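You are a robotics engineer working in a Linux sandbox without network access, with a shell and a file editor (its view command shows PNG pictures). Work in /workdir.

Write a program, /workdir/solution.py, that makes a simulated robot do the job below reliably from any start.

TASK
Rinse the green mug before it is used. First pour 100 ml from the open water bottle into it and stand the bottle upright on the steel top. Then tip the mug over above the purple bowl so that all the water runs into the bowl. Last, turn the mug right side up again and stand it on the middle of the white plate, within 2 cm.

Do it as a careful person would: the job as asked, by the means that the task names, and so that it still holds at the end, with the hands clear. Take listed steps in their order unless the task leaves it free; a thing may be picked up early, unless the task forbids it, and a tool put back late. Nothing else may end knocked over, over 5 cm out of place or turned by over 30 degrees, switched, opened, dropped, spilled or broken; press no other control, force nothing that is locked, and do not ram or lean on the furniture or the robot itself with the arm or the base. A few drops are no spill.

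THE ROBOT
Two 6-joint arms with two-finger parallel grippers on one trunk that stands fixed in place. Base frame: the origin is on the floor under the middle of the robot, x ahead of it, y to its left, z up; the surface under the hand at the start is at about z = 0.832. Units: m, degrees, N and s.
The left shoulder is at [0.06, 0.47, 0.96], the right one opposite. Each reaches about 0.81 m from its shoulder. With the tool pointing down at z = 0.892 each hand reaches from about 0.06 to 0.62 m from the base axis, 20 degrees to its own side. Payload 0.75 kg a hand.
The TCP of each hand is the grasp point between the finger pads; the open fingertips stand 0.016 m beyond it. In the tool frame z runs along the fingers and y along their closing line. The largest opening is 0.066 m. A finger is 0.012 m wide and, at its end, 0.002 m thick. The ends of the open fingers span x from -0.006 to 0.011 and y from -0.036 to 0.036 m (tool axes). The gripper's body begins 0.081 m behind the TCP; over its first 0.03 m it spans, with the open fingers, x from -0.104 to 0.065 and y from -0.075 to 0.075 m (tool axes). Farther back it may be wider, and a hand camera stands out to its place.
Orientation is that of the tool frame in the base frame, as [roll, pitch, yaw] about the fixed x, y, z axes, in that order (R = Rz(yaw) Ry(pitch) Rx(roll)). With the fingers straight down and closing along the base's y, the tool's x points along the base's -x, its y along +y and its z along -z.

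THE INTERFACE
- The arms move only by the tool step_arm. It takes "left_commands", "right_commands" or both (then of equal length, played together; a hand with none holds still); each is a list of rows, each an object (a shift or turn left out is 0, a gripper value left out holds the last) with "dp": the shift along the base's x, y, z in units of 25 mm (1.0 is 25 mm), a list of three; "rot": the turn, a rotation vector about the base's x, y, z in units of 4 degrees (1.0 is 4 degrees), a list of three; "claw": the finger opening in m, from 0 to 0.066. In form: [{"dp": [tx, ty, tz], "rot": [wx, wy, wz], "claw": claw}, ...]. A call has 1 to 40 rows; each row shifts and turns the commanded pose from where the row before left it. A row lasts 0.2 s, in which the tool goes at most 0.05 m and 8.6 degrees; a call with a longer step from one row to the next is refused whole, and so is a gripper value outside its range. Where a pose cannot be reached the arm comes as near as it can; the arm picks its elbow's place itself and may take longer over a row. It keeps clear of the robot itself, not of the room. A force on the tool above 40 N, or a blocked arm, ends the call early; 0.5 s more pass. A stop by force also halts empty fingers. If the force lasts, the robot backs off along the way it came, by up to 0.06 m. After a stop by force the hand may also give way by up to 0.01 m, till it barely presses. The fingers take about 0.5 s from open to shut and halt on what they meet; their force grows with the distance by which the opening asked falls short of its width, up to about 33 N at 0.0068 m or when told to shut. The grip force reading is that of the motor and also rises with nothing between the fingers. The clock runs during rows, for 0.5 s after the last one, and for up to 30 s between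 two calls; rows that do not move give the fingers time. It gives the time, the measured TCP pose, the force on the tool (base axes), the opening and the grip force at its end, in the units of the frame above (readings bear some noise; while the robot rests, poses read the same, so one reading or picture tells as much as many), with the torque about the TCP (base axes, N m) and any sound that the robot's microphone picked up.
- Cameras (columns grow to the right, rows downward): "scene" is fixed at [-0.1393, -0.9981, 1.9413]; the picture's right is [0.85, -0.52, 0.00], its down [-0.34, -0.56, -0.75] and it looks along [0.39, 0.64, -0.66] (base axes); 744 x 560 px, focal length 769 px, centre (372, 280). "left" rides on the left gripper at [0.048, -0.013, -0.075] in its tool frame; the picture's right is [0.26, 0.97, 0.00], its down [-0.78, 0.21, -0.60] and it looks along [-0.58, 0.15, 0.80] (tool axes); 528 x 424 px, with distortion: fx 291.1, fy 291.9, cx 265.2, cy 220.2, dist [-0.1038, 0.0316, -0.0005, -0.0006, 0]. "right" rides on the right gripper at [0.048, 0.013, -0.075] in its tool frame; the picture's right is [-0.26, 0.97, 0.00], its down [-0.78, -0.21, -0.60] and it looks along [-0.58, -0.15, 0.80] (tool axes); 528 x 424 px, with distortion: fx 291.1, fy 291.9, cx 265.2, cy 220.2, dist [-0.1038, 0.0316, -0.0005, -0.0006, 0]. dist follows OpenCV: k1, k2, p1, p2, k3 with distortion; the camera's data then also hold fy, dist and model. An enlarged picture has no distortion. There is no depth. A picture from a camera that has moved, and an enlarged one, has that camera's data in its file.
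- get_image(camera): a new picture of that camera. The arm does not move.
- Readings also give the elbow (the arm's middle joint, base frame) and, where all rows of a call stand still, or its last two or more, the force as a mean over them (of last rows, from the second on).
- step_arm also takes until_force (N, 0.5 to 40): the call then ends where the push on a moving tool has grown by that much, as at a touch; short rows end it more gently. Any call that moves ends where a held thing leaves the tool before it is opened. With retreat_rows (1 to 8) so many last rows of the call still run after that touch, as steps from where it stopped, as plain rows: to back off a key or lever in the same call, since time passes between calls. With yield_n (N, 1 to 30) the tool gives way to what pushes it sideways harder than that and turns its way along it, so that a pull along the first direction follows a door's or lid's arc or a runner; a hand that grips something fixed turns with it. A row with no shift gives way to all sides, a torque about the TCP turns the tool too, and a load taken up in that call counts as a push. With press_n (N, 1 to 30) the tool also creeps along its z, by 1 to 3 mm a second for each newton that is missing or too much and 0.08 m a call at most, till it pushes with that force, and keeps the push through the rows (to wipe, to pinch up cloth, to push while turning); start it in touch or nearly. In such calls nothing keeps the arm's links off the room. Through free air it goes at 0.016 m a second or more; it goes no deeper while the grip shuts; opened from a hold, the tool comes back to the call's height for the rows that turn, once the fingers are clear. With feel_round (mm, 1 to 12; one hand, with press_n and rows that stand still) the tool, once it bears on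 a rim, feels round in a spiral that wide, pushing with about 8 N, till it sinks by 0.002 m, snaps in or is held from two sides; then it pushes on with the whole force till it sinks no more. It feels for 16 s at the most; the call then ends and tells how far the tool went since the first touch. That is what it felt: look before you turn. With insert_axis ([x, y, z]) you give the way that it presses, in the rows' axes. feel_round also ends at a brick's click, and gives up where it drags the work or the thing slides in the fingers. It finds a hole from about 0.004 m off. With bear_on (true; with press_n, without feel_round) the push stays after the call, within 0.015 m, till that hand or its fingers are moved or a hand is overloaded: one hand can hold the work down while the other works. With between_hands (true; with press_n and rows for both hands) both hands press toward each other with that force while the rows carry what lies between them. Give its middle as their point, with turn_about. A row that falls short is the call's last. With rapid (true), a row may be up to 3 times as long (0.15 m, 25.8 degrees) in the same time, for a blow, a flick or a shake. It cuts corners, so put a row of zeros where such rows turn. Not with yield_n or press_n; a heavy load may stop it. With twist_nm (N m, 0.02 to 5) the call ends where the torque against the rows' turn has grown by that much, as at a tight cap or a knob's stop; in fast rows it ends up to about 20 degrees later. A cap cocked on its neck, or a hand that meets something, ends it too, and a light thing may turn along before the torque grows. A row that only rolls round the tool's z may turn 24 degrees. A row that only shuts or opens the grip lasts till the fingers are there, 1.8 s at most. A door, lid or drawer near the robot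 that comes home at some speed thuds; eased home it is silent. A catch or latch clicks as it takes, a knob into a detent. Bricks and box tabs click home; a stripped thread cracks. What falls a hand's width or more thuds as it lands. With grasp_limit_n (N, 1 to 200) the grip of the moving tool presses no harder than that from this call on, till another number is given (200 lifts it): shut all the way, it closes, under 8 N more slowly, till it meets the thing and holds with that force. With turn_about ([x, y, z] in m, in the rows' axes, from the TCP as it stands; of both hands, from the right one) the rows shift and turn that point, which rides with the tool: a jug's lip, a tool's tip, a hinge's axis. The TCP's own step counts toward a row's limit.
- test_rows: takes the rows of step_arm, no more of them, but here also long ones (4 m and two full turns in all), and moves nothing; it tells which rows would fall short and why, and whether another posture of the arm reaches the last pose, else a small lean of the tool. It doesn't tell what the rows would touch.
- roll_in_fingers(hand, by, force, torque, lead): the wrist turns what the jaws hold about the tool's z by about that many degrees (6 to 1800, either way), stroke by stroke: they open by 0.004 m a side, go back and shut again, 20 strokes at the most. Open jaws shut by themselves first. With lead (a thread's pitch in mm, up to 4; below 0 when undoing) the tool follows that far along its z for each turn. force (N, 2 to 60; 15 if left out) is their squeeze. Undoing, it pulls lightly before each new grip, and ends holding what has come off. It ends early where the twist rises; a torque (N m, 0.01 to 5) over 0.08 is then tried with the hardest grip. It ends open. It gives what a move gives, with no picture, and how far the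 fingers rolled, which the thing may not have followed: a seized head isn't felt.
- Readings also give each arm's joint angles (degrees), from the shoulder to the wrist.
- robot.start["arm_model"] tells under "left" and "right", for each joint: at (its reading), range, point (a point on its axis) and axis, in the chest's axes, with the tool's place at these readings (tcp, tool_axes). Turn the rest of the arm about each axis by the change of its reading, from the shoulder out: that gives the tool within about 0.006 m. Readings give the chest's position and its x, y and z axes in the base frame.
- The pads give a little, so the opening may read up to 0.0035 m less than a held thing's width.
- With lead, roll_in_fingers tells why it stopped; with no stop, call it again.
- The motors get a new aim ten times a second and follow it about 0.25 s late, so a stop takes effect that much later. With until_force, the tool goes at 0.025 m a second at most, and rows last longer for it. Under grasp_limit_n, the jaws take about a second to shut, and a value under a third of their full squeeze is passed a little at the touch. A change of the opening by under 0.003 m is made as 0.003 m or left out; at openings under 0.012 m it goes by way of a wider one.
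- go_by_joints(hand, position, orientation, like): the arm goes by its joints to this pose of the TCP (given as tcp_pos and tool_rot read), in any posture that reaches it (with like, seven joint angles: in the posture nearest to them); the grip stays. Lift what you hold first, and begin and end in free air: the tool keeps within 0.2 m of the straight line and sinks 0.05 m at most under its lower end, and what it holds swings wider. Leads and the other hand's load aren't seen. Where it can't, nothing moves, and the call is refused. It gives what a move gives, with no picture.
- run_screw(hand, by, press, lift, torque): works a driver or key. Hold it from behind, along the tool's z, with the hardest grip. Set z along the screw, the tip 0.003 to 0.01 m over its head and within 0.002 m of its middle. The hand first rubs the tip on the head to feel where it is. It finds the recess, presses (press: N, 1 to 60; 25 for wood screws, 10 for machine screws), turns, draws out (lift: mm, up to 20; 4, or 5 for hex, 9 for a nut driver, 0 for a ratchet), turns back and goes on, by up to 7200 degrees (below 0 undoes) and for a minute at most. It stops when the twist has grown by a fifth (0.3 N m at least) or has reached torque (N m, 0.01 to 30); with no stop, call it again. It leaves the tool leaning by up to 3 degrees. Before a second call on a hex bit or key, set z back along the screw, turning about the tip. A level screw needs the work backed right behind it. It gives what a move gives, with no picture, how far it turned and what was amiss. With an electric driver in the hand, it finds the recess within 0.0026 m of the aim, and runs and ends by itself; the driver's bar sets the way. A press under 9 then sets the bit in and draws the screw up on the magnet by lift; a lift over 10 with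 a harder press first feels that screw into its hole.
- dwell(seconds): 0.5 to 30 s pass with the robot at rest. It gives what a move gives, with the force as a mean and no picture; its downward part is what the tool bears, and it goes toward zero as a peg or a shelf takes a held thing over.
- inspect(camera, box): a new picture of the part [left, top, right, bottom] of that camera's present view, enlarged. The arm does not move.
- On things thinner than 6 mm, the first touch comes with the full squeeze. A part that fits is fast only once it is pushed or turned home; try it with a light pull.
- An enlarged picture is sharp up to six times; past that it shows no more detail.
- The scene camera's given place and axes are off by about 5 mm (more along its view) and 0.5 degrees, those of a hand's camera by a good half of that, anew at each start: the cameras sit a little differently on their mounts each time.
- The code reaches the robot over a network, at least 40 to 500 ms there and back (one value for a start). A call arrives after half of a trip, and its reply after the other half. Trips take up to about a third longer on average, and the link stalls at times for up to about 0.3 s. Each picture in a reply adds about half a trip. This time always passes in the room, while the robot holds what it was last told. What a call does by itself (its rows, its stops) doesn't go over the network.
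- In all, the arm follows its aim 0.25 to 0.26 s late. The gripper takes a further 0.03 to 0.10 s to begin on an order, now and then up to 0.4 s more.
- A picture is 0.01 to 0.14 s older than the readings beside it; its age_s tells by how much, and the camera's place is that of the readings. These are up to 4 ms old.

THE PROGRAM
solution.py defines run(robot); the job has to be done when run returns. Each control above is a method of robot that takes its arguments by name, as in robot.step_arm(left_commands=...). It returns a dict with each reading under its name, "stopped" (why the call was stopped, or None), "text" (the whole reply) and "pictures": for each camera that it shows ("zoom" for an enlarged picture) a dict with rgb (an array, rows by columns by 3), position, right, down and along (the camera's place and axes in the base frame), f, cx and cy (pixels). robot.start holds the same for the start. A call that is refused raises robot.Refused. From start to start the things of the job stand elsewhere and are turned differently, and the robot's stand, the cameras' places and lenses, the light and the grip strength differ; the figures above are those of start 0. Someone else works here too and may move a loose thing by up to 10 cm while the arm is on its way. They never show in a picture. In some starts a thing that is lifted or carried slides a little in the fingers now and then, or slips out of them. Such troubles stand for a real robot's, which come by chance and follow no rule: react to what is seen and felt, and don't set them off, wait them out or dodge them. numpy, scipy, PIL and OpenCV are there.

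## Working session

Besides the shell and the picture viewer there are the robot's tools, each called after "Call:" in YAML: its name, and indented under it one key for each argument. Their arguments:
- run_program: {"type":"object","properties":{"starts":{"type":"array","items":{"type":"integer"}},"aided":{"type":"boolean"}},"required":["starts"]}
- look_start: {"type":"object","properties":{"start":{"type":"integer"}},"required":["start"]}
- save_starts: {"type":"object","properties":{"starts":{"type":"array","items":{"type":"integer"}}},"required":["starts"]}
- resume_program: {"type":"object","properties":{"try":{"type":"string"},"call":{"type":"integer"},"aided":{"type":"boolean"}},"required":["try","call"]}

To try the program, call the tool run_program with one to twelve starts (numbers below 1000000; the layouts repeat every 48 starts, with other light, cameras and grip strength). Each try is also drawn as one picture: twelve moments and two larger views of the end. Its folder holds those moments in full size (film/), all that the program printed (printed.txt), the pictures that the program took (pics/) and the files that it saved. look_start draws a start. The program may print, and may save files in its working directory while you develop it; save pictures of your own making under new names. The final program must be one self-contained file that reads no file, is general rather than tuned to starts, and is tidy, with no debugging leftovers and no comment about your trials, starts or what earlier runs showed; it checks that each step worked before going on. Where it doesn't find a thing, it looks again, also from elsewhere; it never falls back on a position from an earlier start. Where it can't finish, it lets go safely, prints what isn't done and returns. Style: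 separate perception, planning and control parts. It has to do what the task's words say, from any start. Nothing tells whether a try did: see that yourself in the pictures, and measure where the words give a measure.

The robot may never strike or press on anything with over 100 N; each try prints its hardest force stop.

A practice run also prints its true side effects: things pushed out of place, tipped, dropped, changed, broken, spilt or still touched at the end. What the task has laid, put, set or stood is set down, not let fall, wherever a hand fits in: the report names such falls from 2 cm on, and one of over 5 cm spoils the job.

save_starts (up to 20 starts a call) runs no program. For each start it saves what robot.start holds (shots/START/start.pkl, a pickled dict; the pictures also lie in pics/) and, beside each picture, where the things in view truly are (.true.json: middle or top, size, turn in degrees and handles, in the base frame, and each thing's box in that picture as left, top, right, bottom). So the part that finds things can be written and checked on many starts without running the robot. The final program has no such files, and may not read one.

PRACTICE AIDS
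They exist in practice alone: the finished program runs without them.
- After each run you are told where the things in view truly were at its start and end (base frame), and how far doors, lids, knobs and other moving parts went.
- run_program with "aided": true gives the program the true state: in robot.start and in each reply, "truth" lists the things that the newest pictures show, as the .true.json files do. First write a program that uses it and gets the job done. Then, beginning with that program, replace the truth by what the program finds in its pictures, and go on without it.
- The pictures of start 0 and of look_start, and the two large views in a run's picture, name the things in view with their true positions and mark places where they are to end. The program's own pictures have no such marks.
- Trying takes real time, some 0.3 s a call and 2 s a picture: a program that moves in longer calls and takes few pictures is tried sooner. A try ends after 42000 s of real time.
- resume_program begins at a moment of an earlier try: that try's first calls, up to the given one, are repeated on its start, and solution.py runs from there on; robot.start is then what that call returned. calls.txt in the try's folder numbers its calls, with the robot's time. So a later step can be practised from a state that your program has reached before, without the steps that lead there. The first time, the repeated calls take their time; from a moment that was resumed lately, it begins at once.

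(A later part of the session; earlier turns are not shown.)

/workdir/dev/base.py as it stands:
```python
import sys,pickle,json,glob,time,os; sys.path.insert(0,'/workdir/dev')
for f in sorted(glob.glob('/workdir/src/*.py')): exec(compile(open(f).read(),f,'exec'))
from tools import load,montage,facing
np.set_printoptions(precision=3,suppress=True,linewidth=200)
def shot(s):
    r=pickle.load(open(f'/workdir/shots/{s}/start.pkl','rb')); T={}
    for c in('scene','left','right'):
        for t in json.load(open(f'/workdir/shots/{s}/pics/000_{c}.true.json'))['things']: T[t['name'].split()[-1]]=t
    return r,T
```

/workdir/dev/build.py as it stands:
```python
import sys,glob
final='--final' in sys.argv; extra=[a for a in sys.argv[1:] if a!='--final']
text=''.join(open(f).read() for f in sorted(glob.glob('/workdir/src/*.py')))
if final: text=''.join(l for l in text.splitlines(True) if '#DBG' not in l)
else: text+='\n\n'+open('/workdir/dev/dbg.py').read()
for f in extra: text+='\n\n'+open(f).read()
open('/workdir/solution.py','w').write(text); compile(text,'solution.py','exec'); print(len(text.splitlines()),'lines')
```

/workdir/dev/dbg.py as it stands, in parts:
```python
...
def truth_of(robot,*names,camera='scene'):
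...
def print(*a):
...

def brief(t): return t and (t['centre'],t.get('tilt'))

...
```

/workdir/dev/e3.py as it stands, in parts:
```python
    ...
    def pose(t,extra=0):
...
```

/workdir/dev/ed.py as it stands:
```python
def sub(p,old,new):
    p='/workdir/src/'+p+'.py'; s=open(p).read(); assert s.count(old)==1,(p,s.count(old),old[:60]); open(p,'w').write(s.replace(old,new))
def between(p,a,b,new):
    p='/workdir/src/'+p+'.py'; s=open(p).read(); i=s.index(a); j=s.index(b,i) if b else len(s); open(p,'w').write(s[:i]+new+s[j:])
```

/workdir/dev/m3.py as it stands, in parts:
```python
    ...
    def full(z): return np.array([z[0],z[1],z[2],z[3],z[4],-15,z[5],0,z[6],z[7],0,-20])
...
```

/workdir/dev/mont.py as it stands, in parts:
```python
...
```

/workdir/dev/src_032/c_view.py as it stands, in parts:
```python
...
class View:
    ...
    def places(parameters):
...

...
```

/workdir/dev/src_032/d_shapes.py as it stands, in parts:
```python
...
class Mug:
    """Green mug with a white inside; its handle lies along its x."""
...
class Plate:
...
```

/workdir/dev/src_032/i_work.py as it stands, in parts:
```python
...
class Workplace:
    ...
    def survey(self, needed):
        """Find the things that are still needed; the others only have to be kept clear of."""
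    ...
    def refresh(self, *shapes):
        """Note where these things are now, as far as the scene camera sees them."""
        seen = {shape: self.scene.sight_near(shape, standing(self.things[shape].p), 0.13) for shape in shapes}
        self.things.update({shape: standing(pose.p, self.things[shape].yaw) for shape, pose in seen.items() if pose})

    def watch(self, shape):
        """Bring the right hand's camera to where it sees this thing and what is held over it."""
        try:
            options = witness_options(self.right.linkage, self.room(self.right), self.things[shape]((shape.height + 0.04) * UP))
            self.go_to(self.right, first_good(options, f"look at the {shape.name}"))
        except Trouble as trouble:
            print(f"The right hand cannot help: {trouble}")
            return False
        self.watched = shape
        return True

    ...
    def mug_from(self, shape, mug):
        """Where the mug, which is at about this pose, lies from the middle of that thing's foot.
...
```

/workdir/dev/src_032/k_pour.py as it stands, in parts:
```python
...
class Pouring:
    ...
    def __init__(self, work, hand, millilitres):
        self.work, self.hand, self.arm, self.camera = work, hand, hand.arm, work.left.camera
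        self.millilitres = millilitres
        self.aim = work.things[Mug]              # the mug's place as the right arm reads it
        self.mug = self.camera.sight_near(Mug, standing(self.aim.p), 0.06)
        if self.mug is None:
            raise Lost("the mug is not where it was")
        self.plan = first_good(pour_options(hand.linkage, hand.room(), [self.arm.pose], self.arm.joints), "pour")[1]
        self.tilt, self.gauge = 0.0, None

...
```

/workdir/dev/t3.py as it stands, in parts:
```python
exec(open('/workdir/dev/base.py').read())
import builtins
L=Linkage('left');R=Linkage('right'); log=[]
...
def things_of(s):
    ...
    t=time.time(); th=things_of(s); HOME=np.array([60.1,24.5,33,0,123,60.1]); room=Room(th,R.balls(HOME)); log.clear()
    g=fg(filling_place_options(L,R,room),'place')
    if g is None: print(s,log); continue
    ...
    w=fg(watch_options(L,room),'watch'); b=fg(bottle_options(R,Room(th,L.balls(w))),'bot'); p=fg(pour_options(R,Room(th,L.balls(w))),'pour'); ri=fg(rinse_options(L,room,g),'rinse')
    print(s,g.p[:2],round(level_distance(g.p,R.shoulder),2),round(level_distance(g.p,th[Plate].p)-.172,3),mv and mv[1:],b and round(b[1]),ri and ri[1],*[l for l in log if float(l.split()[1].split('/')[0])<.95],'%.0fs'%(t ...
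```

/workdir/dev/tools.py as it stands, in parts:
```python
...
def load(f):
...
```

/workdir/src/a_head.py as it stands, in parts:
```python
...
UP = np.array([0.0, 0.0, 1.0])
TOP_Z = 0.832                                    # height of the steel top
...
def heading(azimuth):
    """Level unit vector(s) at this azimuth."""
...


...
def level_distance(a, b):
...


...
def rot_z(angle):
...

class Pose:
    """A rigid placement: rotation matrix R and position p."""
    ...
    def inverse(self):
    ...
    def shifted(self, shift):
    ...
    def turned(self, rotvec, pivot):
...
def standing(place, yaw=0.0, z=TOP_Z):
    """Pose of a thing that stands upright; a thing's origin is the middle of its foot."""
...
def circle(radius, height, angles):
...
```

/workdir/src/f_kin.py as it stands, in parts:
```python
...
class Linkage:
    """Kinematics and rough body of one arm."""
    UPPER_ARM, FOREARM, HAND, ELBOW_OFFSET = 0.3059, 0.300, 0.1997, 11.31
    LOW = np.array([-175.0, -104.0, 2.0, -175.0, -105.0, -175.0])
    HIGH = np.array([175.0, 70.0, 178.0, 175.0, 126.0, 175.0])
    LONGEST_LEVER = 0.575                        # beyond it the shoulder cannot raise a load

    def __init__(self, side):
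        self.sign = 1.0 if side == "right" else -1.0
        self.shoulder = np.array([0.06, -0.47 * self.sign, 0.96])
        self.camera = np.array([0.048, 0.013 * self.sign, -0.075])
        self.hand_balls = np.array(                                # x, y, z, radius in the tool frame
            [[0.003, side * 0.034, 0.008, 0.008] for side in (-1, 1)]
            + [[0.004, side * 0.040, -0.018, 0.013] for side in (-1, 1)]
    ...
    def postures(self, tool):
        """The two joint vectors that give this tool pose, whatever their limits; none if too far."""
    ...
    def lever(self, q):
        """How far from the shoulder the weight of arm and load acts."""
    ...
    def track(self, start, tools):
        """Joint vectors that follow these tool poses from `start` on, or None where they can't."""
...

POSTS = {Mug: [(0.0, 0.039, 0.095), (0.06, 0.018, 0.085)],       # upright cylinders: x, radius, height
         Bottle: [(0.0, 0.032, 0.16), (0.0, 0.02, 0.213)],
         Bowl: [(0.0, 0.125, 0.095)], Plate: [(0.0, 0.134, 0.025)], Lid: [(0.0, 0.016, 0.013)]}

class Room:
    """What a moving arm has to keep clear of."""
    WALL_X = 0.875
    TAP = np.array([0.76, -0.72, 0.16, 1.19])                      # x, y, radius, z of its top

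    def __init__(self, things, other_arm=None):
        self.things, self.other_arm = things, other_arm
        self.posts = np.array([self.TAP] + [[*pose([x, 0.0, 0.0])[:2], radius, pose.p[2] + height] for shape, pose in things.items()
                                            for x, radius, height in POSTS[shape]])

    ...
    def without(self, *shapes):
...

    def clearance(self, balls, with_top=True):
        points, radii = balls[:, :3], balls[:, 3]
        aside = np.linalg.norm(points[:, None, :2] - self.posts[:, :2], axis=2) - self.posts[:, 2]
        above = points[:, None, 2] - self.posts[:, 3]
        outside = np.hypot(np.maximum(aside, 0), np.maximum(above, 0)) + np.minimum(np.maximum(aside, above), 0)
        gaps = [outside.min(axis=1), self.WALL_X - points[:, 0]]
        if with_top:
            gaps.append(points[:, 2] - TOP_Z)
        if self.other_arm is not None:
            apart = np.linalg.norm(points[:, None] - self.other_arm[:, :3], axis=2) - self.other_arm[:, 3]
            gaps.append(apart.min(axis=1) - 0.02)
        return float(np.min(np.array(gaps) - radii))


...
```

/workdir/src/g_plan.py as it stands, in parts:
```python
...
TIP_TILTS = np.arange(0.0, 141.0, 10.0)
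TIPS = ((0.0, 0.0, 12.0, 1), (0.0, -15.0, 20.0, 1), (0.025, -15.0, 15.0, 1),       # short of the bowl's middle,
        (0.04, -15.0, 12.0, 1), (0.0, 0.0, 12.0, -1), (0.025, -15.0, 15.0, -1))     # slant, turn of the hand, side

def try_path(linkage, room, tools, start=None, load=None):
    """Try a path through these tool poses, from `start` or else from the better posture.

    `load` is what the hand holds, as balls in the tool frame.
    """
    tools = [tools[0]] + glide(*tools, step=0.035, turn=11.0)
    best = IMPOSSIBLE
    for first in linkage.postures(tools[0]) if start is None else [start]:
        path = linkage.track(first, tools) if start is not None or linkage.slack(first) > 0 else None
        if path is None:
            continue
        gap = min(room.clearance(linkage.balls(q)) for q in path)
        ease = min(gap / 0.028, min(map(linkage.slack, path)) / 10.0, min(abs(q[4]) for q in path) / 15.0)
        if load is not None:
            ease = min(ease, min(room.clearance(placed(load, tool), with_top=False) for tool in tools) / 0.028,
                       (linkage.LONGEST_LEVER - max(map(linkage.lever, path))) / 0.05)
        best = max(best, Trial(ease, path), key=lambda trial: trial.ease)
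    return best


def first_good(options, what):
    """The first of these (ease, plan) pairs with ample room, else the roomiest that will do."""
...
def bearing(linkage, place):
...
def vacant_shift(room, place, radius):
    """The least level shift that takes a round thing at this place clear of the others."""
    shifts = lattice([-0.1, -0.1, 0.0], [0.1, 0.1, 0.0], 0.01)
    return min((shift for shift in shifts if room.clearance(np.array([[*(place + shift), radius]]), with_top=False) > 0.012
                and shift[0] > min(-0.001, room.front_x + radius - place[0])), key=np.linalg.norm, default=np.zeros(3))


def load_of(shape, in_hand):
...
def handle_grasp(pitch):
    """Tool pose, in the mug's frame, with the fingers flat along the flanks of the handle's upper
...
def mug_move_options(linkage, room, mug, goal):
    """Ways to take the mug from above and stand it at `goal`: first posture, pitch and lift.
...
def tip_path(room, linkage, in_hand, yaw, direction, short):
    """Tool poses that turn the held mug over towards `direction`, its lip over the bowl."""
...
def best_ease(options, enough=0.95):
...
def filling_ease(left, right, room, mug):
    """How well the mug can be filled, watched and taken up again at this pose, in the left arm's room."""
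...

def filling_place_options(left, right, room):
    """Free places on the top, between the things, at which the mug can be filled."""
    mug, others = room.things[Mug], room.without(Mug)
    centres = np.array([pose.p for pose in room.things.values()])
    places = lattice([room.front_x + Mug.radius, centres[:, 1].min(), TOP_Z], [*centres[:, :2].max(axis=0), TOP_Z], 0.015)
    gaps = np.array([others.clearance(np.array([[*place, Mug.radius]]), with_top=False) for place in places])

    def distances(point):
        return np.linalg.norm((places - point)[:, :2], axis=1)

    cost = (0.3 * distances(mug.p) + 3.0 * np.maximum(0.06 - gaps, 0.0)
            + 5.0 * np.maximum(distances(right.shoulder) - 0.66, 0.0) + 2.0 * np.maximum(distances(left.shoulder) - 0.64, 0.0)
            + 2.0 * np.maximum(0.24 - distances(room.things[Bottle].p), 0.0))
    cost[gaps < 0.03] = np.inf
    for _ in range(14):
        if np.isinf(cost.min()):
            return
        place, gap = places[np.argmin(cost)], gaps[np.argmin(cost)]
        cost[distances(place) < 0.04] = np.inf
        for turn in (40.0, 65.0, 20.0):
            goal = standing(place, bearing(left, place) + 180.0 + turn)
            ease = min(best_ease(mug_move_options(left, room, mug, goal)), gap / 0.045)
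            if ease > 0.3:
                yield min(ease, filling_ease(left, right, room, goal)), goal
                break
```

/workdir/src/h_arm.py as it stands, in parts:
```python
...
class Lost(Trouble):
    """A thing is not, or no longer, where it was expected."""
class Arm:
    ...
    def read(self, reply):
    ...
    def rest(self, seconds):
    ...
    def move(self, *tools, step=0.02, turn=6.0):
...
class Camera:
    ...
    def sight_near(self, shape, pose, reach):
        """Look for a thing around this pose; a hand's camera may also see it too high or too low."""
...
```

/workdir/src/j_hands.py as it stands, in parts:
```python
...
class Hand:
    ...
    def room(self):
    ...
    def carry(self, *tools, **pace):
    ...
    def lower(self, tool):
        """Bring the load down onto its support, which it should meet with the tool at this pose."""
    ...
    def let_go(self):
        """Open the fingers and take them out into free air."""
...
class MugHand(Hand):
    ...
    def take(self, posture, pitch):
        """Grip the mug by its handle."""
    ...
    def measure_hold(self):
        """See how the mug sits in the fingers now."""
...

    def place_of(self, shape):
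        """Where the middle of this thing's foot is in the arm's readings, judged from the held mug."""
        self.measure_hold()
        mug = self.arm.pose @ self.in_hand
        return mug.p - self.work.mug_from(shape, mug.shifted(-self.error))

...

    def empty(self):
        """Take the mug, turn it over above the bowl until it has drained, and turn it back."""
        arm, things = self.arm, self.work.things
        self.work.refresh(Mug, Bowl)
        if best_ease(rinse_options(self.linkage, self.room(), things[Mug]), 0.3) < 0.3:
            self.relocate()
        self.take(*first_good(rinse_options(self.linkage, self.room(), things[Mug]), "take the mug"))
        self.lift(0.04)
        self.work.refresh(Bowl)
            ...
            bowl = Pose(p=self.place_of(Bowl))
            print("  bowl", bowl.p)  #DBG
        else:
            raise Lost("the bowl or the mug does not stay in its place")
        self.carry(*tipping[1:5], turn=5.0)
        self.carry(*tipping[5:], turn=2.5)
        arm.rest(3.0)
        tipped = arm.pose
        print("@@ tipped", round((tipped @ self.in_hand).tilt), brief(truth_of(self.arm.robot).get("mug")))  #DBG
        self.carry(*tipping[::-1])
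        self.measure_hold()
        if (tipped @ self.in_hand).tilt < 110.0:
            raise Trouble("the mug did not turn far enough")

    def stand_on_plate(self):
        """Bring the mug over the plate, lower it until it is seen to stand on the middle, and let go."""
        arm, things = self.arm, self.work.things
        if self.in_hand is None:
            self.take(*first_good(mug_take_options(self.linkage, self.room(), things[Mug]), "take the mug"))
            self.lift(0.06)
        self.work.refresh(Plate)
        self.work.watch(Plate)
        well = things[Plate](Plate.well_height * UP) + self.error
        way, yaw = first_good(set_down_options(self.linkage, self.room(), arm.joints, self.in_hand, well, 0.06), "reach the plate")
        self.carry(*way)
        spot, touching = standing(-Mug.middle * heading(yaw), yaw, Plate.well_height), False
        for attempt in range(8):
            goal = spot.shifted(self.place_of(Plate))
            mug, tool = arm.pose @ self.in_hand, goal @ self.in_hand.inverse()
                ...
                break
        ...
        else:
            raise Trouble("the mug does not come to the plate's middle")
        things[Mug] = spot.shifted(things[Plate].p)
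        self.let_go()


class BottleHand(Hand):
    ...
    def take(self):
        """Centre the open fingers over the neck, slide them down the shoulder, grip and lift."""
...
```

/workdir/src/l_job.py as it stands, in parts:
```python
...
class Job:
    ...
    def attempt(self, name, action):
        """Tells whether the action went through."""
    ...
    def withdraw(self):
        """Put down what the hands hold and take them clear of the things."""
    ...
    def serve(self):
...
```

```bash
cd /workdir && cat > dev/e8.py <<'EOF'
import sys; sys.path.insert(0,'/workdir/dev')
from ed import *
between('f_kin','POSTS = {','class Room','''POSTS = {Mug: [(0.0, 0.0, 0.039, 0.095), (0.06, 0.0, 0.018, 0.085)],      # upright cylinders: x, y, radius, height
         Bottle: [(0.0, 0.0, 0.032, 0.16), (0.0, 0.0, 0.02, 0.213)],
         Plate: [(x, y, 0.015, 0.025) for x, y, _ in circle(0.12, 0.0, np.arange(0.0, 360.0, 15.0))],
         Bowl: [(0.0, 0.0, 0.125, 0.095)], Lid: [(0.0, 0.0, 0.016, 0.013)]}


''')
sub('f_kin','''pose([x, 0.0, 0.0])[:2]''','''pose([x, y, 0.0])[:2]''')
sub('f_kin','for x, radius, height in POSTS','for x, y, radius, height in POSTS')
sub('f_kin','''    def clearance(self''','''    def vacancy(self, place):
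        """Level distance from this place to the nearest thing's outline."""
        return min(level_distance(place, pose.p) - shape.radius for shape, pose in self.things.items())

    def clearance(self''')
sub('g_plan','room.clearance(np.array([[*(place + shift), radius]]), with_top=False) > 0.012','room.vacancy(place + shift) > radius + 0.012')
sub('g_plan','others.clearance(np.array([[*place, Mug.radius]]), with_top=False)','others.vacancy(place) - Mug.radius')
EOF
python3 dev/e8.py; cat > dev/t7.py <<'EOF'
exec(open('/workdir/dev/t3.py').read().split("if __name__")[0])
import itertools
opts=list(itertools.product((0,.025,.05),(-15,0,15,30),(0,12,25),(1,-1)))
out={}
for s in eval(sys.argv[1]):
    th=things_of(s); room=Room(th).without(Mug); d=level_distance(th[Bowl].p,L.shoulder)
    for pitch in (40.,55.):
        ih=handle_grasp(pitch).inverse(); load=load_of(Mug,ih); row=[]
        for short,slant,turn,side in opts:
            ahead=bearing(L,th[Bowl].p)+side*turn
            tp=tip_path(room,L,ih,ahead+180,ahead-side*(90-slant),short)
            t=try_path(L,room,tp,None,load); row.append(t.ease)
        out[s,pitch]=(d,row)
pickle.dump((opts,out),open(sys.argv[2],'wb'))
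EOF
time (python3 dev/t7.py 'range(0,48,2)' /tmp/a.pk & python3 dev/t7.py 'range(1,48,2)' /tmp/b.pk; wait); python3 - <<'EOF'
import pickle,numpy as np
np.set_printoptions(precision=2,suppress=True,linewidth=220)
o,a=pickle.load(open('/tmp/a.pk','rb')); a.update(pickle.load(open('/tmp/b.pk','rb'))[1])
print(np.sort([v[0] for k,v in a.items() if k[1]==40]))
for k,(d,r) in sorted(a.items(),key=lambda kv:-kv[1][0])[:16]:
    i=np.argsort(r)[::-1][:4]; print(k,round(d,3),[(o[j],round(float(r[j]),2)) for j in i])
EOF
```

```text
[0.51 0.52 0.52 0.57 0.6  0.63 0.66 0.66 0.67 0.67 0.68 0.69 0.69 0.69 0.69 0.69 0.7  0.7  0.7  0.7  0.7  0.71 0.71 0.71 0.71 0.71 0.72 0.72 0.72 0.72 0.72 0.72 0.73 0.73 0.73 0.73 0.73 0.73 0.73 0.73 0.73 0.73 0.73
 0.73 0.74 0.74 0.75 0.75]
(24, 40.0) 0.747 [((0.05, -15, 12, -1), 0.53), ((0.05, -15, 12, 1), 0.53), ((0.05, -15, 25, -1), 0.29), ((0.05, -15, 25, 1), 0.29)]
(24, 55.0) 0.747 [((0.05, -15, 12, -1), 0.03), ((0.05, -15, 12, 1), 0.03), ((0.05, -15, 25, -1), -0.31), ((0.05, -15, 25, 1), -0.31)]
(14, 40.0) 0.745 [((0.05, -15, 12, -1), 0.55), ((0.05, -15, 12, 1), 0.55), ((0.05, -15, 25, 1), 0.31), ((0.05, -15, 25, -1), 0.31)]
(14, 55.0) 0.745 [((0.05, -15, 12, -1), 0.06), ((0.05, -15, 12, 1), 0.06), ((0.05, -15, 25, 1), -0.29), ((0.05, -15, 25, -1), -0.29)]
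(1, 40.0) 0.744 [((0.05, -15, 12, 1), 0.58), ((0.05, -15, 12, -1), 0.58), ((0.05, -15, 25, 1), 0.34), ((0.05, -15, 25, -1), 0.34)]
(1, 55.0) 0.744 [((0.05, -15, 12, 1), 0.08), ((0.05, -15, 12, -1), 0.08), ((0.05, -15, 25, 1), -0.26), ((0.05, -15, 25, -1), -0.26)]
(41, 40.0) 0.738 [((0.05, -15, 12, 1), 0.7), ((0.05, -15, 12, -1), 0.7), ((0.05, -15, 25, 1), 0.46), ((0.05, -15, 25, -1), 0.46)]
(41, 55.0) 0.738 [((0.05, -15, 12, 1), 0.21), ((0.05, -15, 12, -1), 0.21), ((0.05, -15, 25, 1), -0.14), ((0.05, -15, 25, -1), -0.14)]
(26, 40.0) 0.735 [((0.05, -15, 12, 1), 0.77), ((0.05, -15, 12, -1), 0.77), ((0.05, -15, 25, -1), 0.53), ((0.05, -15, 25, 1), 0.53)]
(26, 55.0) 0.735 [((0.05, -15, 12, 1), 0.27), ((0.05, -15, 12, -1), 0.27), ((0.05, -15, 25, 1), -0.07), ((0.05, -15, 25, -1), -0.07)]
(35, 40.0) 0.734 [((0.05, -15, 12, 1), 0.78), ((0.05, -15, 12, -1), 0.78), ((0.05, -15, 25, -1), 0.54), ((0.05, -15, 25, 1), 0.54)]
(35, 55.0) 0.734 [((0.05, -15, 12, 1), 0.28), ((0.05, -15, 12, -1), 0.28), ((0.05, -15, 25, 1), -0.06), ((0.05, -15, 25, -1), -0.06)]
(23, 40.0) 0.732 [((0.05, -15, 12, 1), 0.81), ((0.05, -15, 12, -1), 0.81), ((0.05, -15, 25, 1), 0.57), ((0.05, -15, 25, -1), 0.57)]
(23, 55.0) 0.732 [((0.05, -15, 12, 1), 0.31), ((0.05, -15, 12, -1), 0.31), ((0.05, -15, 25, 1), -0.03), ((0.05, -15, 25, -1), -0.03)]
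(33, 40.0) 0.731 [((0.05, -15, 12, -1), 0.83), ((0.05, -15, 12, 1), 0.83), ((0.05, -15, 25, -1), 0.59), ((0.05, -15, 25, 1), 0.59)]
(33, 55.0) 0.731 [((0.05, -15, 12, -1), 0.33), ((0.05, -15, 12, 1), 0.33), ((0.05, -15, 25, 1), -0.01), ((0.05, -15, 25, -1), -0.01)]
real	0m57.250s
user	1m53.300s
sys	0m0.160s
```

```bash
cd /workdir && cat > /tmp/q.py <<'EOF'
exec(open('/workdir/dev/t3.py').read().split("if __name__")[0])
th=things_of(24); room=Room(th).without(Mug)
for pitch in (30.,40.,50.):
  ih=handle_grasp(pitch).inverse()
  for short,slant,turn,side in [(.05,0,12,1),(.05,-15,12,1),(.05,-30,12,1),(.05,-15,5,1),(.05,-15,-12,1)]:
    ahead=bearing(L,th[Bowl].p)+side*turn
    tp=tip_path(room,L,ih,ahead+180,ahead-side*(90-slant),short)
    qs=[(L.postures(t) or [np.full(6,np.nan)])[0] for t in tp]
    lip=circle(Mug.radius,Mug.height,-side*(90-slant)-180)
    print(pitch,slant,turn,'lever',np.array([L.lever(q) for q in qs])[::2]*1e3//1,'q5',np.array([q[4] for q in qs])[::2].round(),'lip',np.array([(t@ih)(lip)[2]-TOP_Z for t in tp])[6::2]*1e3//1,'q1',np.array([q[1] for q in qs])[4::2].round())
EOF
python3 /tmp/q.py
```

```text
30.0 0 12 lever [452. 485. 520. 532. 536. 540. 543. 544.] q5 [12. 24. 35. 45. 54. 62. 68. 73.] lip [169. 144. 144. 139. 139.] q1 [26. 31. 36. 39. 43. 46.]
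30.0 -15 12 lever [467. 497. 527. 535. 535. 535. 535. 536.] q5 [12. 21. 31. 43. 52. 61. 69. 74.] lip [174. 179. 174. 169. 159.] q1 [29. 34. 36. 39. 42. 45.]
30.0 -30 12 lever [481. 510. 540. 550. 553. 559. 566. 574.] q5 [13. 20. 33. 45. 55. 64. 72. 78.] lip [204. 219. 229. 224. 204.] q1 [34. 37. 40. 43. 47. 52.]
30.0 -15 5 lever [472. 500. 530. 536. 536. 536. 537. 539.] q5 [ 8. 12. 23. 36. 47. 58. 66. 73.] lip [174. 179. 174. 174. 159.] q1 [28. 33. 35. 39. 41. 45.]
30.0 -15 -12 lever [496. 521. 547. 552. 550. 551. 554. 558.] q5 [25. 12. 11. 26. 40. 52. 64. 72.] lip [179. 179. 184. 179. 174.] q1 [31. 35. 37. 39. 43. 47.]
40.0 0 12 lever [466. 500. 536. 550. 555. 560. 562. 561.] q5 [25. 36. 47. 55. 63. 71. 76. 80.] lip [169. 149. 149. 149. 159.] q1 [30. 36. 41. 45. 49. 51.]
40.0 -15 12 lever [480. 510. 540. 548. 548. 548. 548. 548.] q5 [26. 30. 37. 47. 56. 64. 72. 78.] lip [169. 174. 189. 194. 189.] q1 [31. 36. 39. 41. 43. 47.]
40.0 -30 12 lever [495. 521. 549. 556. 558. 562. 569. 577.] q5 [28. 25. 32. 44. 55. 64. 73. 80.] lip [194. 214. 229. 229. 219.] q1 [33. 38. 40. 43. 48. 53.]
40.0 -15 5 lever [486. 513. 541. 546. 545. 545. 546. 548.] q5 [25. 23. 28. 38. 50. 60. 69. 77.] lip [170. 174. 189. 194. 189.] q1 [30. 35. 37. 39. 42. 46.]
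40.0 -15 -12 lever [509. 530. 552. 554. 551. 551. 554. 560.] q5 [35. 19.  6. 21. 38. 52. 64. 75.] lip [170. 174. 189. 199. 194.] q1 [30. 34. 37. 39. 42. 48.]
50.0 0 12 lever [482. 517. 555. 569. 576. 580. 582. 580.] q5 [41. 51. 61. 67. 74. 79. 83. 86.] lip [169. 149. 154. 164. 174.] q1 [36. 42. 48. 52. 55. 57.]
50.0 -15 12 lever [497. 526. 556. 564. 564. 564. 564. 564.] q5 [42. 44. 48. 54. 62. 70. 77. 83.] lip [169. 179. 194. 204. 204.] q1 [35. 40. 43. 45. 48. 51.]
50.0 -30 12 lever [511. 535. 561. 567. 568. 571. 576. 584.] q5 [44. 38. 38. 46. 56. 66. 75. 82.] lip [184. 209. 224. 229. 224.] q1 [35. 40. 42. 46. 50. 56.]
50.0 -15 5 lever [502. 528. 555. 560. 559. 559. 559. 562.] q5 [42. 39. 40. 45. 55. 64. 73. 81.] lip [170. 179. 194. 204. 204.] q1 [33. 38. 40. 43. 46. 50.]
50.0 -15 -12 lever [525. 542. 562. 562. 557. 557. 560. 567.] q5 [49. 34. 21. 24. 38. 53. 67. 77.] lip [170. 179. 194. 204. 209.] q1 [32. 35. 37. 40. 44. 49.]
```

```bash
cd /workdir && cat > dev/e9.py <<'EOF'
import sys; sys.path.insert(0,'/workdir/dev')
from ed import *
sub('f_kin','LONGEST_LEVER = 0.575 ','LONGEST_LEVER = 0.58  ')
between('g_plan','TIPS = (','def try_path','''TIPS = [(short, slant, turn, side) for side in (1, -1)           # short of the bowl's middle, slant, turn of the hand
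        for short, slant, turn in ((0.0, 0.0, 12.0), (0.022, -8.0, 12.0), (0.045, -8.0, 12.0), (0.022, -15.0, 25.0))]
PLATE_SIDE = 0.032                               # how far off the plate's middle a mug still stands flat


''')
sub('g_plan','''def filling_place_options(left, right, room):
    """Free places on the top, between the things, at which the mug can be filled."""
''','''def free_places(left, right, room):
    """Places on the top between the things, the handiest first, each with the gap round the mug there."""
''')
between('g_plan','    cost[gaps < 0.03] = np.inf',None,'''    cost[gaps < 0.04] = np.inf
    for _ in range(8):
        if np.isinf(cost.min()):
            return
        best = np.argmin(cost)
        cost[distances(places[best]) < 0.04] = np.inf
        yield places[best], gaps[best]


def filling_options(left, right, room):
    """Poses at which the mug can be filled. Where the plate takes up all that both arms
    reach with a load, the side of the plate's well has to serve."""
    plate = room.things[Plate].p
    on_plate = [(plate + circle(PLATE_SIDE, Plate.well_height, bearing(right, plate) + turn), 0.04) for turn in (180.0, 120.0)]
    for place, gap in [*free_places(left, right, room), *on_plate]:
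        for turn in (40.0, 65.0, 20.0):
            goal = standing(place, bearing(left, place) + 180.0 + turn, place[2])
            ease = min(best_ease(mug_move_options(left, room, room.things[Mug], goal)), gap / 0.05)
            if ease > 0.3:
                yield min(ease, filling_ease(left, right, room, goal)), goal
                break
''')
between('j_hands','    def place_of(','    def empty(','''    def place_of(self, shape, resting_at=None):
        """Where the middle of this thing's foot is in the arm's readings, judged from the held mug."""
        self.measure_hold()
        mug = self.arm.pose @ self.in_hand
        guess = mug.shifted(-self.error)
        return mug.p - self.work.mug_from(shape, Pose(guess.R, [*guess.p[:2], resting_at or guess.p[2]]))

    def relocate(self):
        """Take the mug from above and stand it where it can be filled and taken up again."""
        things = self.work.things
        goal = first_good(filling_options(self.linkage, self.work.right.linkage, self.room()), "place the mug for filling")
        posture, pitch, lift = first_good(mug_move_options(self.linkage, self.room(), things[Mug], goal), "move the mug")
        print("@@ relocate", goal.p, pitch, lift)  #DBG
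        on_plate, plate = goal.p[2] > TOP_Z, things[Plate]
        self.take(posture, pitch)
        self.lift(lift)
        self.work.refresh(Plate, Bowl)
        if on_plate:
            self.work.watch(Plate)
        if level_distance(things[Plate].p, plate.p) > 0.02 or not on_plate and self.room().without(Mug).vacancy(goal.p) < 0.065:
            raise Lost("the place for filling has changed")
        target = Pose(rot_z(goal.yaw - self.taken_from.yaw) @ self.taken_from.R, goal.p + self.error)
        self.carry(target.shifted(lift * UP) @ self.in_hand.inverse())
        if on_plate:
            self.lower_onto_plate(goal.shifted(-plate.p))
        else:
            self.measure_hold()
            self.lower(target @ self.in_hand.inverse())
            things[Mug] = goal
        self.let_go()
        print("@@ stood", brief(truth_of(self.arm.robot, camera="left").get("mug")), round(goal.yaw))  #DBG

''')
sub('j_hands','''"""Bring the mug over the plate, lower it until it is seen to stand on the middle, and let go."""''','''"""Bring the mug over the plate, stand it on the middle and let go."""''')
sub('j_hands','''        spot, touching = standing(-Mug.middle * heading(yaw), yaw, Plate.well_height), False
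''','''        self.lower_onto_plate(standing(-Mug.middle * heading(yaw), yaw, Plate.well_height))
        self.let_go()

    def lower_onto_plate(self, spot):
        """Aim and lower the mug until it is seen to stand at this pose from the plate's foot."""
        arm, things, touching = self.arm, self.work.things, False
''')
sub('j_hands','self.place_of(Plate))','self.place_of(Plate, TOP_Z + Plate.well_height if touching else None))')
sub('j_hands','''"the mug does not come to the plate's middle")
        things[Mug] = spot.shifted(things[Plate].p)
        self.let_go()
''','''"the mug does not come to its place on the plate")
        things[Mug] = spot.shifted(things[Plate].p)
''')
between('i_work','        seen = {shape: self.scene.sight_near','    def watch(','''        for shape in shapes:
            known = self.things[shape]
            seen = self.scene.sight_near(shape, known, 0.13)
            if seen:
                self.things[shape] = standing(seen.p, known.yaw, known.p[2])

''')
sub('k_pour','self.camera.sight_near(Mug, standing(self.aim.p), 0.06)','self.camera.sight_near(Mug, Pose(p=self.aim.p), 0.06)')
sub('j_hands','''brief(truth_of(self.arm.robot).get("mug")))  #DBG
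        self.carry(*tipping[::-1])''','''tip_error(self, bowl))  #DBG
        self.carry(*tipping[::-1])''')
open('/workdir/dev/dbg.py','a').write('''def tip_error(hand,bowl):
    T=truth_of(hand.arm.robot,camera='left'); T.update(truth_of(hand.arm.robot))
    if 'mug' not in T or 'bowl' not in T: return ''
    c=(hand.arm.pose@hand.in_hand)([0.019,0,0.0475]); e=(np.array(T['mug']['centre'])-T['bowl']['centre'])-(c-bowl([0,0,.0475]))
    return 'err rad/tan/z',(e@rot_z(bearing(hand.linkage,bowl.p))*1e3).round().tolist(),T['mug'].get('tilt'),'lever',round(hand.linkage.lever(hand.arm.joints),3)
''')
s=open('/workdir/dev/t3.py').read().replace('filling_place_options','filling_options').replace('g.p[:2],','g.p,'); open('/workdir/dev/t3.py','w').write(s)
EOF
python3 dev/e9.py && (python3 dev/t3.py 'range(0,48,2)' > /tmp/a.txt & python3 dev/t3.py 'range(1,48,2)' > /tmp/b.txt; wait; cat /tmp/a.txt /tmp/b.txt | sort -n)
```

```text
0 [0.281 0.113 0.832] 0.62 0.093 (85.0, 0.025) -54 40.0 place 0.88/8 move 0.88/10 7s
1 [0.284 0.155 0.832] 0.66 0.053 (65.0, 0.06) -18 40.0 rinse 0.54/24 2s
2 [0.403 0.063 0.841] 0.63 -0.14 (65.0, 0.06) -28 40.0 place 0.80/5 4s
3 [0.326 0.011 0.841] 0.55 -0.14 (65.0, 0.06) -21 40.0 place 0.80/4 4s
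4 [ 0.407 -0.006  0.841] 0.58 -0.14 (55.0, 0.06) 67 40.0 place 0.80/6 2s
5 [ 0.367 -0.013  0.841] 0.55 -0.14 (65.0, 0.06) -6 40.0 place 0.80/3 3s
6 [0.334 0.125 0.832] 0.66 0.065 (65.0, 0.06) -50 40.0 1s
7 [0.319 0.138 0.832] 0.66 0.053 (65.0, 0.06) -41 40.0 2s
8 [0.317 0.161 0.832] 0.68 0.043 (65.0, 0.06) -39 40.0 place 0.84/6 4s
9 [0.334 0.127 0.832] 0.66 0.071 (78.0, 0.025) -48 40.0 1s
10 [ 0.41  -0.03   0.841] 0.56 -0.14 (45.0, 0.06) -41 40.0 place 0.80/6 bot 0.84/3 rinse 0.81/16 3s
11 [0.342 0.03  0.841] 0.57 -0.14 (65.0, 0.06) -13 40.0 place 0.80/3 4s
12 [ 0.454 -0.075  0.832] 0.56 0.052 (45.0, 0.06) -11 47.0 place 0.82/8 move 0.82/10 rinse 0.71/24 7s
13 [0.374 0.006 0.841] 0.57 -0.14 (65.0, 0.06) -6 40.0 place 0.80/3 3s
14 [0.287 0.152 0.832] 0.66 0.053 (65.0, 0.06) -20 40.0 rinse 0.51/24 2s
15 [ 0.352 -0.023  0.841] 0.53 -0.14 (65.0, 0.06) -29 40.0 place 0.80/4 2s
16 [0.29  0.183 0.832] 0.69 0.045 (65.0, 0.06) -34 40.0 place 0.81/7 bot 0.81/3 pour 0.89/5 3s
17 [0.289 0.146 0.832] 0.66 0.052 (65.0, 0.06) -28 40.0 2s
18 [ 0.305 -0.014  0.841] 0.52 -0.14 (65.0, 0.06) -39 40.0 place 0.80/4 bot 0.90/3 3s
19 [0.319 0.161 0.832] 0.68 0.043 (65.0, 0.06) -32 40.0 place 0.84/7 5s
20 [0.416 0.06  0.841] 0.64 -0.14 (65.0, 0.06) 73 40.0 place 0.80/2 2s
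21 [0.295 0.144 0.832] 0.66 0.068 (65.0, 0.06) -13 40.0 1s
22 [0.403 0.076 0.841] 0.64 -0.14 (65.0, 0.06) 72 40.0 place 0.80/2 2s
23 [ 0.353 -0.02   0.841] 0.54 -0.14 (65.0, 0.06) -20 40.0 place 0.80/3 rinse 0.77/24 4s
24 [0.319 0.144 0.832] 0.67 0.044 (65.0, 0.06) -24 40.0 place 0.86/9 rinse 0.49/24 4s
25 [ 0.37  -0.014  0.841] 0.55 -0.14 (55.0, 0.06) -21 40.0 place 0.80/3 rinse 0.82/24 4s
26 [0.407 0.012 0.841] 0.59 -0.14 (65.0, 0.06) -27 40.0 place 0.80/4 rinse 0.73/24 4s
27 [ 0.387 -0.025  0.841] 0.55 -0.14 (55.0, 0.06) -25 40.0 place 0.80/5 rinse 0.83/24 3s
28 [0.307 0.049 0.841] 0.57 -0.14 (65.0, 0.06) -28 40.0 place 0.80/8 7s
29 [0.319 0.166 0.832] 0.69 0.049 (65.0, 0.06) 52 40.0 1s
30 [0.418 0.075 0.841] 0.65 -0.14 (65.0, 0.06) 77 40.0 place 0.80/2 2s
31 [0.368 0.029 0.841] 0.59 -0.14 (65.0, 0.06) -18 40.0 place 0.80/3 3s
32 [0.428 0.044 0.841] 0.63 -0.14 (65.0, 0.06) 82 40.0 place 0.80/5 rinse 0.83/24 2s
33 [0.319 0.143 0.832] 0.67 0.044 (65.0, 0.06) -40 40.0 place 0.86/7 rinse 0.79/24 6s
34 [0.277 0.185 0.832] 0.69 0.047 (65.0, 0.06) -11 40.0 place 0.92/6 bot 0.93/4 pour 0.93/5 4s
35 [0.319 0.139 0.832] 0.66 0.044 (65.0, 0.06) 50 40.0 place 0.85/9 rinse 0.74/24 4s
36 [0.276 0.15  0.832] 0.66 0.059 (65.0, 0.06) -31 40.0 1s
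37 [0.319 0.146 0.832] 0.67 0.049 (65.0, 0.06) -47 40.0 2s
38 [0.378 0.047 0.841] 0.61 -0.14 (65.0, 0.06) -18 40.0 place 0.80/3 rinse 0.82/24 4s
39 [0.319 0.169 0.832] 0.69 0.044 (65.0, 0.06) 53 40.0 place 0.85/8 bot 0.94/6 pour 0.94/5 3s
40 [0.286 0.174 0.832] 0.68 0.043 (65.0, 0.06) -38 40.0 place 0.83/8 6s
41 [0.385 0.018 0.841] 0.59 -0.14 (65.0, 0.06) -31 40.0 place 0.80/4 rinse 0.66/24 4s
42 [ 0.309 -0.029  0.841] 0.51 -0.14 (65.0, 0.06) -22 40.0 place 0.80/8 move 0.92/10 5s
43 [0.309 0.17  0.832] 0.69 0.046 (65.0, 0.06) -10 40.0 place 0.90/7 rinse 0.90/24 4s
44 [0.402 0.024 0.841] 0.6 -0.14 (65.0, 0.06) 78 40.0 place 0.80/3 rinse 0.84/24 2s
45 [ 0.352 -0.048  0.841] 0.51 -0.14 (55.0, 0.06) 60 40.0 place 0.80/6 move 0.85/10 rinse 0.81/24 3s
46 [0.402 0.045 0.841] 0.62 -0.14 (65.0, 0.06) -16 40.0 place 0.80/2 rinse 0.85/24 4s
47 [0.319 0.129 0.832] 0.65 0.066 (70.0, 0.06) 55 40.0 1s
```

```bash
cd /workdir && cat > dev/p8.py <<'EOF'
def dump_bottle(job):
    h=job.bottle; a=h.arm
    T=h.trail[0].shifted(.12*UP); a.move(T)
    for s in (-1,1):
        P=[T.turned(s*k*T.axis,T.p) for k in np.arange(10.,151.,10.)]
        if a.linkage.track(a.joints,P): a.move(*P,turn=3.); a.rest(12.); print('@@ dumped',s); return
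    print('@@ no dump')
def run(robot):
    job=Job(robot); w=job.work
    if FILL:
        for _ in range(3):
            if job.attempt('l',partial(job.look_around,(Bottle,Mug,Bowl,Plate))) and job.attempt('f',job.fill): break
            job.withdraw()
        job.bottle.arm.move(*job.bottle.trail[7::-1])
    else:
        w.survey((Bottle,Mug,Bowl,Plate)); w.things[Mug]=w.things[Plate]; job.bottle.take()
    dump_bottle(job)
FILL=True
EOF
python3 dev/build.py dev/p8.py
```

```text
1973 lines
```

Call:
run_program:
  starts: [11,13,15]
  aided: true

```text
start 11: the program ran to its end; ended at 225 s after 164 calls; force stops 0; side effects: water tipped; spilled 59 ml or g; water is still touched; something was spilt; picture: runs/036_start11/film.png
truly, at the start (base frame, m): sparkling water bottle middle [0.299, -0.211, 0.938], turned 12.0 degrees; mug middle [0.244, 0.313, 0.88], turned -90.0 degrees; steel draining top top [0.54, -0.01, 0.832], turned -90.0 degrees; purple mixing bowl middle [0.695, 0.158, 0.879], turned -54.0 degrees; dinner plate middle [0.358, 0.058, 0.844], turned 164.0 degrees; lid middle [0.48, -0.25, 0.838], turned -90.0 degrees
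truly, at the end (base frame, m): sparkling water bottle middle [0.298, -0.223, 1.153], turned -22.0 degrees; mug middle [0.328, 0.038, 0.886], turned 157.0 degrees; steel draining top top [0.54, -0.01, 0.832], turned -90.0 degrees; purple mixing bowl middle [0.695, 0.158, 0.879], turned -54.0 degrees; dinner plate middle [0.358, 0.058, 0.844], turned 164.0 degrees; lid middle [0.48, -0.25, 0.838], turned -90.0 degrees
@@ relocate [0.336  0.0358 0.841 ] 65.0 0.06
@@ stood ([0.328, 0.038, 0.886], 0) 162
@@ measured 66.4 0.132 23.08
@@ measured 73.7 0.133 25.06
@@ measured 82.9 0.137 27.55
@@ measured 100.6 0.142 32.29
@@ dumped -1

start 13: the program ran to its end; ended at 192 s after 166 calls; force stops 0; side effects: water tipped; spilled 125 ml or g; water is still touched; something was spilt; picture: runs/036_start13/film.png
truly, at the start (base frame, m): sparkling water bottle middle [0.27, -0.176, 0.938], turned 103.0 degrees; mug middle [0.258, 0.254, 0.879], turned -90.0 degrees; steel draining top top [0.54, 0.09, 0.832], turned -90.0 degrees; purple mixing bowl middle [0.771, 0.364, 0.879], turned 118.0 degrees; dinner plate middle [0.392, 0.033, 0.844], turned -91.0 degrees; tap spout middle [0.733, -0.569, 1.132], turned to 0.0 degrees (shut 0.0, open -50.0)
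truly, at the end (base frame, m): sparkling water bottle middle [0.269, -0.185, 1.154], turned -114.0 degrees; mug middle [0.357, 0.014, 0.886], turned 162.0 degrees; steel draining top top [0.54, 0.09, 0.832], turned -90.0 degrees; purple mixing bowl middle [0.771, 0.364, 0.879], turned 118.0 degrees; dinner plate middle [0.392, 0.033, 0.844], turned -91.0 degrees; lid middle [0.48, -0.15, 0.838], turned -90.0 degrees
truly, parts that move: tap spout turns from 0 (shut) to -50 (open) degrees: 0 at the start, 0 to 0 on the way, 0 at the end
@@ relocate [0.3798 0.0058 0.841 ] 65.0 0.06
@@ stood ([0.357, 0.014, 0.886], 0) 165
@@ measured 99.4 0.149 31.98
@@ dumped -1

start 15: the program crashed; ended at 174 s after 188 calls; force stops 0; side effects: water was dropped, not set down; picture: runs/036_start15/film.png
truly, at the start (base frame, m): sparkling water bottle middle [0.3, -0.323, 0.938], turned 135.0 degrees; mug middle [0.298, 0.231, 0.879], turned -90.0 degrees; steel draining top top [0.54, -0.01, 0.832], turned -90.0 degrees; purple mixing bowl middle [0.692, 0.181, 0.879], turned 26.0 degrees; dinner plate middle [0.37, 0.004, 0.844], turned -90.0 degrees; lid middle [0.48, -0.25, 0.838], turned -90.0 degrees
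truly, at the end (base frame, m): sparkling water bottle middle [0.295, -0.364, 0.938], turned 131.0 degrees; mug middle [0.336, -0.015, 0.886], turned 156.0 degrees; steel draining top top [0.54, -0.01, 0.832], turned -90.0 degrees; purple mixing bowl middle [0.692, 0.181, 0.879], turned 26.0 degrees; dinner plate middle [0.37, 0.004, 0.844], turned -90.0 degrees; lid middle [0.48, -0.25, 0.838], turned -90.0 degrees
@@ relocate [ 0.3586 -0.0285  0.841 ] 65.0 0.06
Trouble while trying to f: the mug is not where it was
@@ relocate [ 0.3585 -0.0285  0.841 ] 65.0 0.06
@@ stood ([0.336, -0.015, 0.886], 0) 161
@@ measured 82.5 0.134 27.44
@@ measured 93.5 0.139 30.39
@@ measured 97.7 0.131 31.51
Traceback (most recent call last):
  File "solution.py", line 1972, in run
    dump_bottle(job)
    ~~~~~~~~~~~^^^^^
  File "solution.py", line 1961, in dump_bottle
    if a.linkage.track(a.joints,P): a.move(*P,turn=3.); a.rest(12.); print('@@ dumped',s); return
                                    ~~~~~~^^^^^^^^^^^^
  File "solution.py", line 1192, in move
    self.follow(glide(self.pose, *tools, step=step, turn=turn))
    ~~~~~~~~~~~^^^^^^^^^^^^^^^^^^^^^^^^^^^^^^^^^^^^^^^^^^^^^^^^
  File "solution.py", line 1189, in follow
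    raise Blocked(f"the {self.side} arm was stopped: {self.stopped}")
<run_path>.Blocked: the right arm was stopped: stopped in row 17 (right hand): the held thing left the tool; the commanded pose is now the measured one
```

```bash
cd /workdir && grep "track bottle\|gripped" runs/036_start15/log.txt | cut -c1-120; tail -6 runs/036_start15/calls.txt; ls runs/036_start15/film; python3 dev/mont.py /tmp/m36.png 3 0.8 $(ls runs/036_start15/film/* | tail -3)
```

```text
  gripped 0.0088
  gripped 0.0581
    track bottle grip 100 err [-2. 10.  1.] tilt 0 0 z 0.939 w 0.0581
    track bottle carry 103 err [-1. 10.  4.] tilt 1 1 z 0.997 w 0.0578
    track bottle carry 108 err [ -8.  11. -10.] tilt 5 0 z 0.996 w 0.0575
    track bottle carry 112 err [-7.  5. -9.] tilt 45 45 z 0.965 w 0.0578
183 158.2 s step_arm
184 161.4 s dwell
185 161.7 s inspect
186 167.3 s step_arm
187 169.2 s step_arm
188 173.8 s step_arm
00_0s.png
01_2s.png
02_18s.png
03_23s.png
04_32s.png
05_48s.png
06_66s.png
07_83s.png
08_98s.png
09_119s.png
10_152s.png
11_174s.png
```

View /tmp/m36.png

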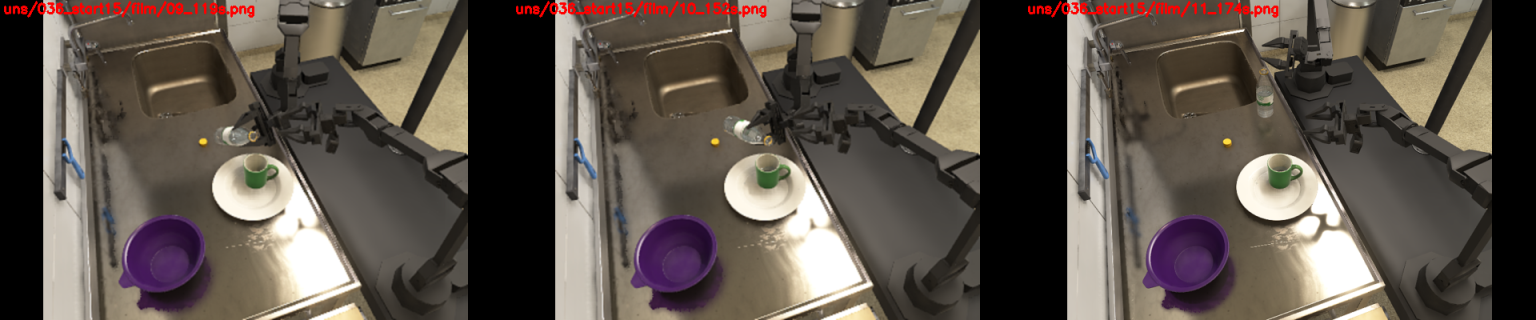

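```bash
cd /workdir && cat > dev/p7.py <<'EOF'
def run(robot):
    def show(tag,r): print('@@',tag,r['time_s'],r['right_tcp_pos'],r['right_width'],r['right_grip_force'],r['stopped'],[l for l in r['text'].splitlines() if 'heard' in l],brief(truth_of(robot).get('bottle')))
    r=robot.start; show('start',r)
    R=Rotation.from_euler('xyz',r['right_tool_rot'],degrees=True).as_matrix()
    for k in range(8):
        r=robot.step_arm(right_commands=[{'rot':(-.75*R[:,2]).tolist()}]*3); show(k,r)
        if r['stopped']: break
EOF
python3 dev/build.py dev/p7.py
```

```text
1962 lines
```

Call:
resume_program:
  try: "036_start15"
  call: 187
  aided: true

```text
start 15: the program ran to its end; ended at 180 s after 13 calls; force stops 0; side effects: water was dropped, not set down; picture: runs/037_start15/film.png
truly, at the start (base frame, m): sparkling water bottle middle [0.3, -0.323, 0.938], turned 135.0 degrees; mug middle [0.298, 0.231, 0.879], turned -90.0 degrees; steel draining top top [0.54, -0.01, 0.832], turned -90.0 degrees; purple mixing bowl middle [0.692, 0.181, 0.879], turned 26.0 degrees; dinner plate middle [0.37, 0.004, 0.844], turned -90.0 degrees; lid middle [0.48, -0.25, 0.838], turned -90.0 degrees
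truly, at the end (base frame, m): sparkling water bottle middle [0.273, -0.476, 0.939], turned 112.0 degrees; mug middle [0.336, -0.015, 0.886], turned 156.0 degrees; steel draining top top [0.54, -0.01, 0.832], turned -90.0 degrees; purple mixing bowl middle [0.692, 0.181, 0.879], turned 26.0 degrees; dinner plate middle [0.37, 0.004, 0.844], turned -90.0 degrees; lid middle [0.48, -0.25, 0.838], turned -90.0 degrees
@@ start 168.9 [0.3003, -0.3353, 1.1326] 0.0578 9.5 None [] ([0.3, -0.326, 1.106], 6)
@@ 0 170.5 [0.3003, -0.3347, 1.1345] 0.0578 9.6 None [] ([0.299, -0.329, 1.107], 7)
@@ 1 172.2 [0.2998, -0.3348, 1.1348] 0.0581 9.8 None [] ([0.296, -0.334, 1.108], 15)
@@ 2 174.3 [0.2999, -0.3349, 1.1349] 0.0588 15.8 None [] ([0.293, -0.339, 1.1], 17)
@@ 3 175.9 [0.2999, -0.3349, 1.1349] 0.0595 13.3 None [] ([0.291, -0.344, 1.103], 26)
@@ 4 177.6 [0.2998, -0.3354, 1.1357] 0.0595 13.2 None [] ([0.288, -0.349, 1.107], 34)
@@ 5 180.1 [0.3001, -0.3349, 1.1366] 0.0411 0.1 stopped in row 3 (right hand): the held thing left the tool; the commanded pose is now the measured one ['heard: thud'] ([0.273, -0.476, 0.939], 0)
```

```bash
cd /workdir && awk '$2>97 && $2<114' runs/036_start15/calls.txt | tr '\n' ';'; echo; ls runs/036_start15/pics | grep right.png | tail -8; python3 dev/mont.py /tmp/m37.png 3 1.0 $(ls runs/036_start15/pics/*right.png | tail -4 | head -3)
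```

```text
115 98.4 s step_arm;116 100.5 s step_arm;117 100.8 s get_image;118 103.2 s step_arm;119 103.4 s get_image;120 103.7 s get_image;121 104.2 s inspect;122 107.9 s step_arm;123 108.1 s get_image;124 108.5 s inspect;125 112.1 s step_arm;126 112.3 s get_image;127 112.6 s get_image;128 113.0 s inspect;
079_right.png
082_right.png
101_right.png
103_right.png
129_right.png
131_right.png
136_right.png
140_right.png
```

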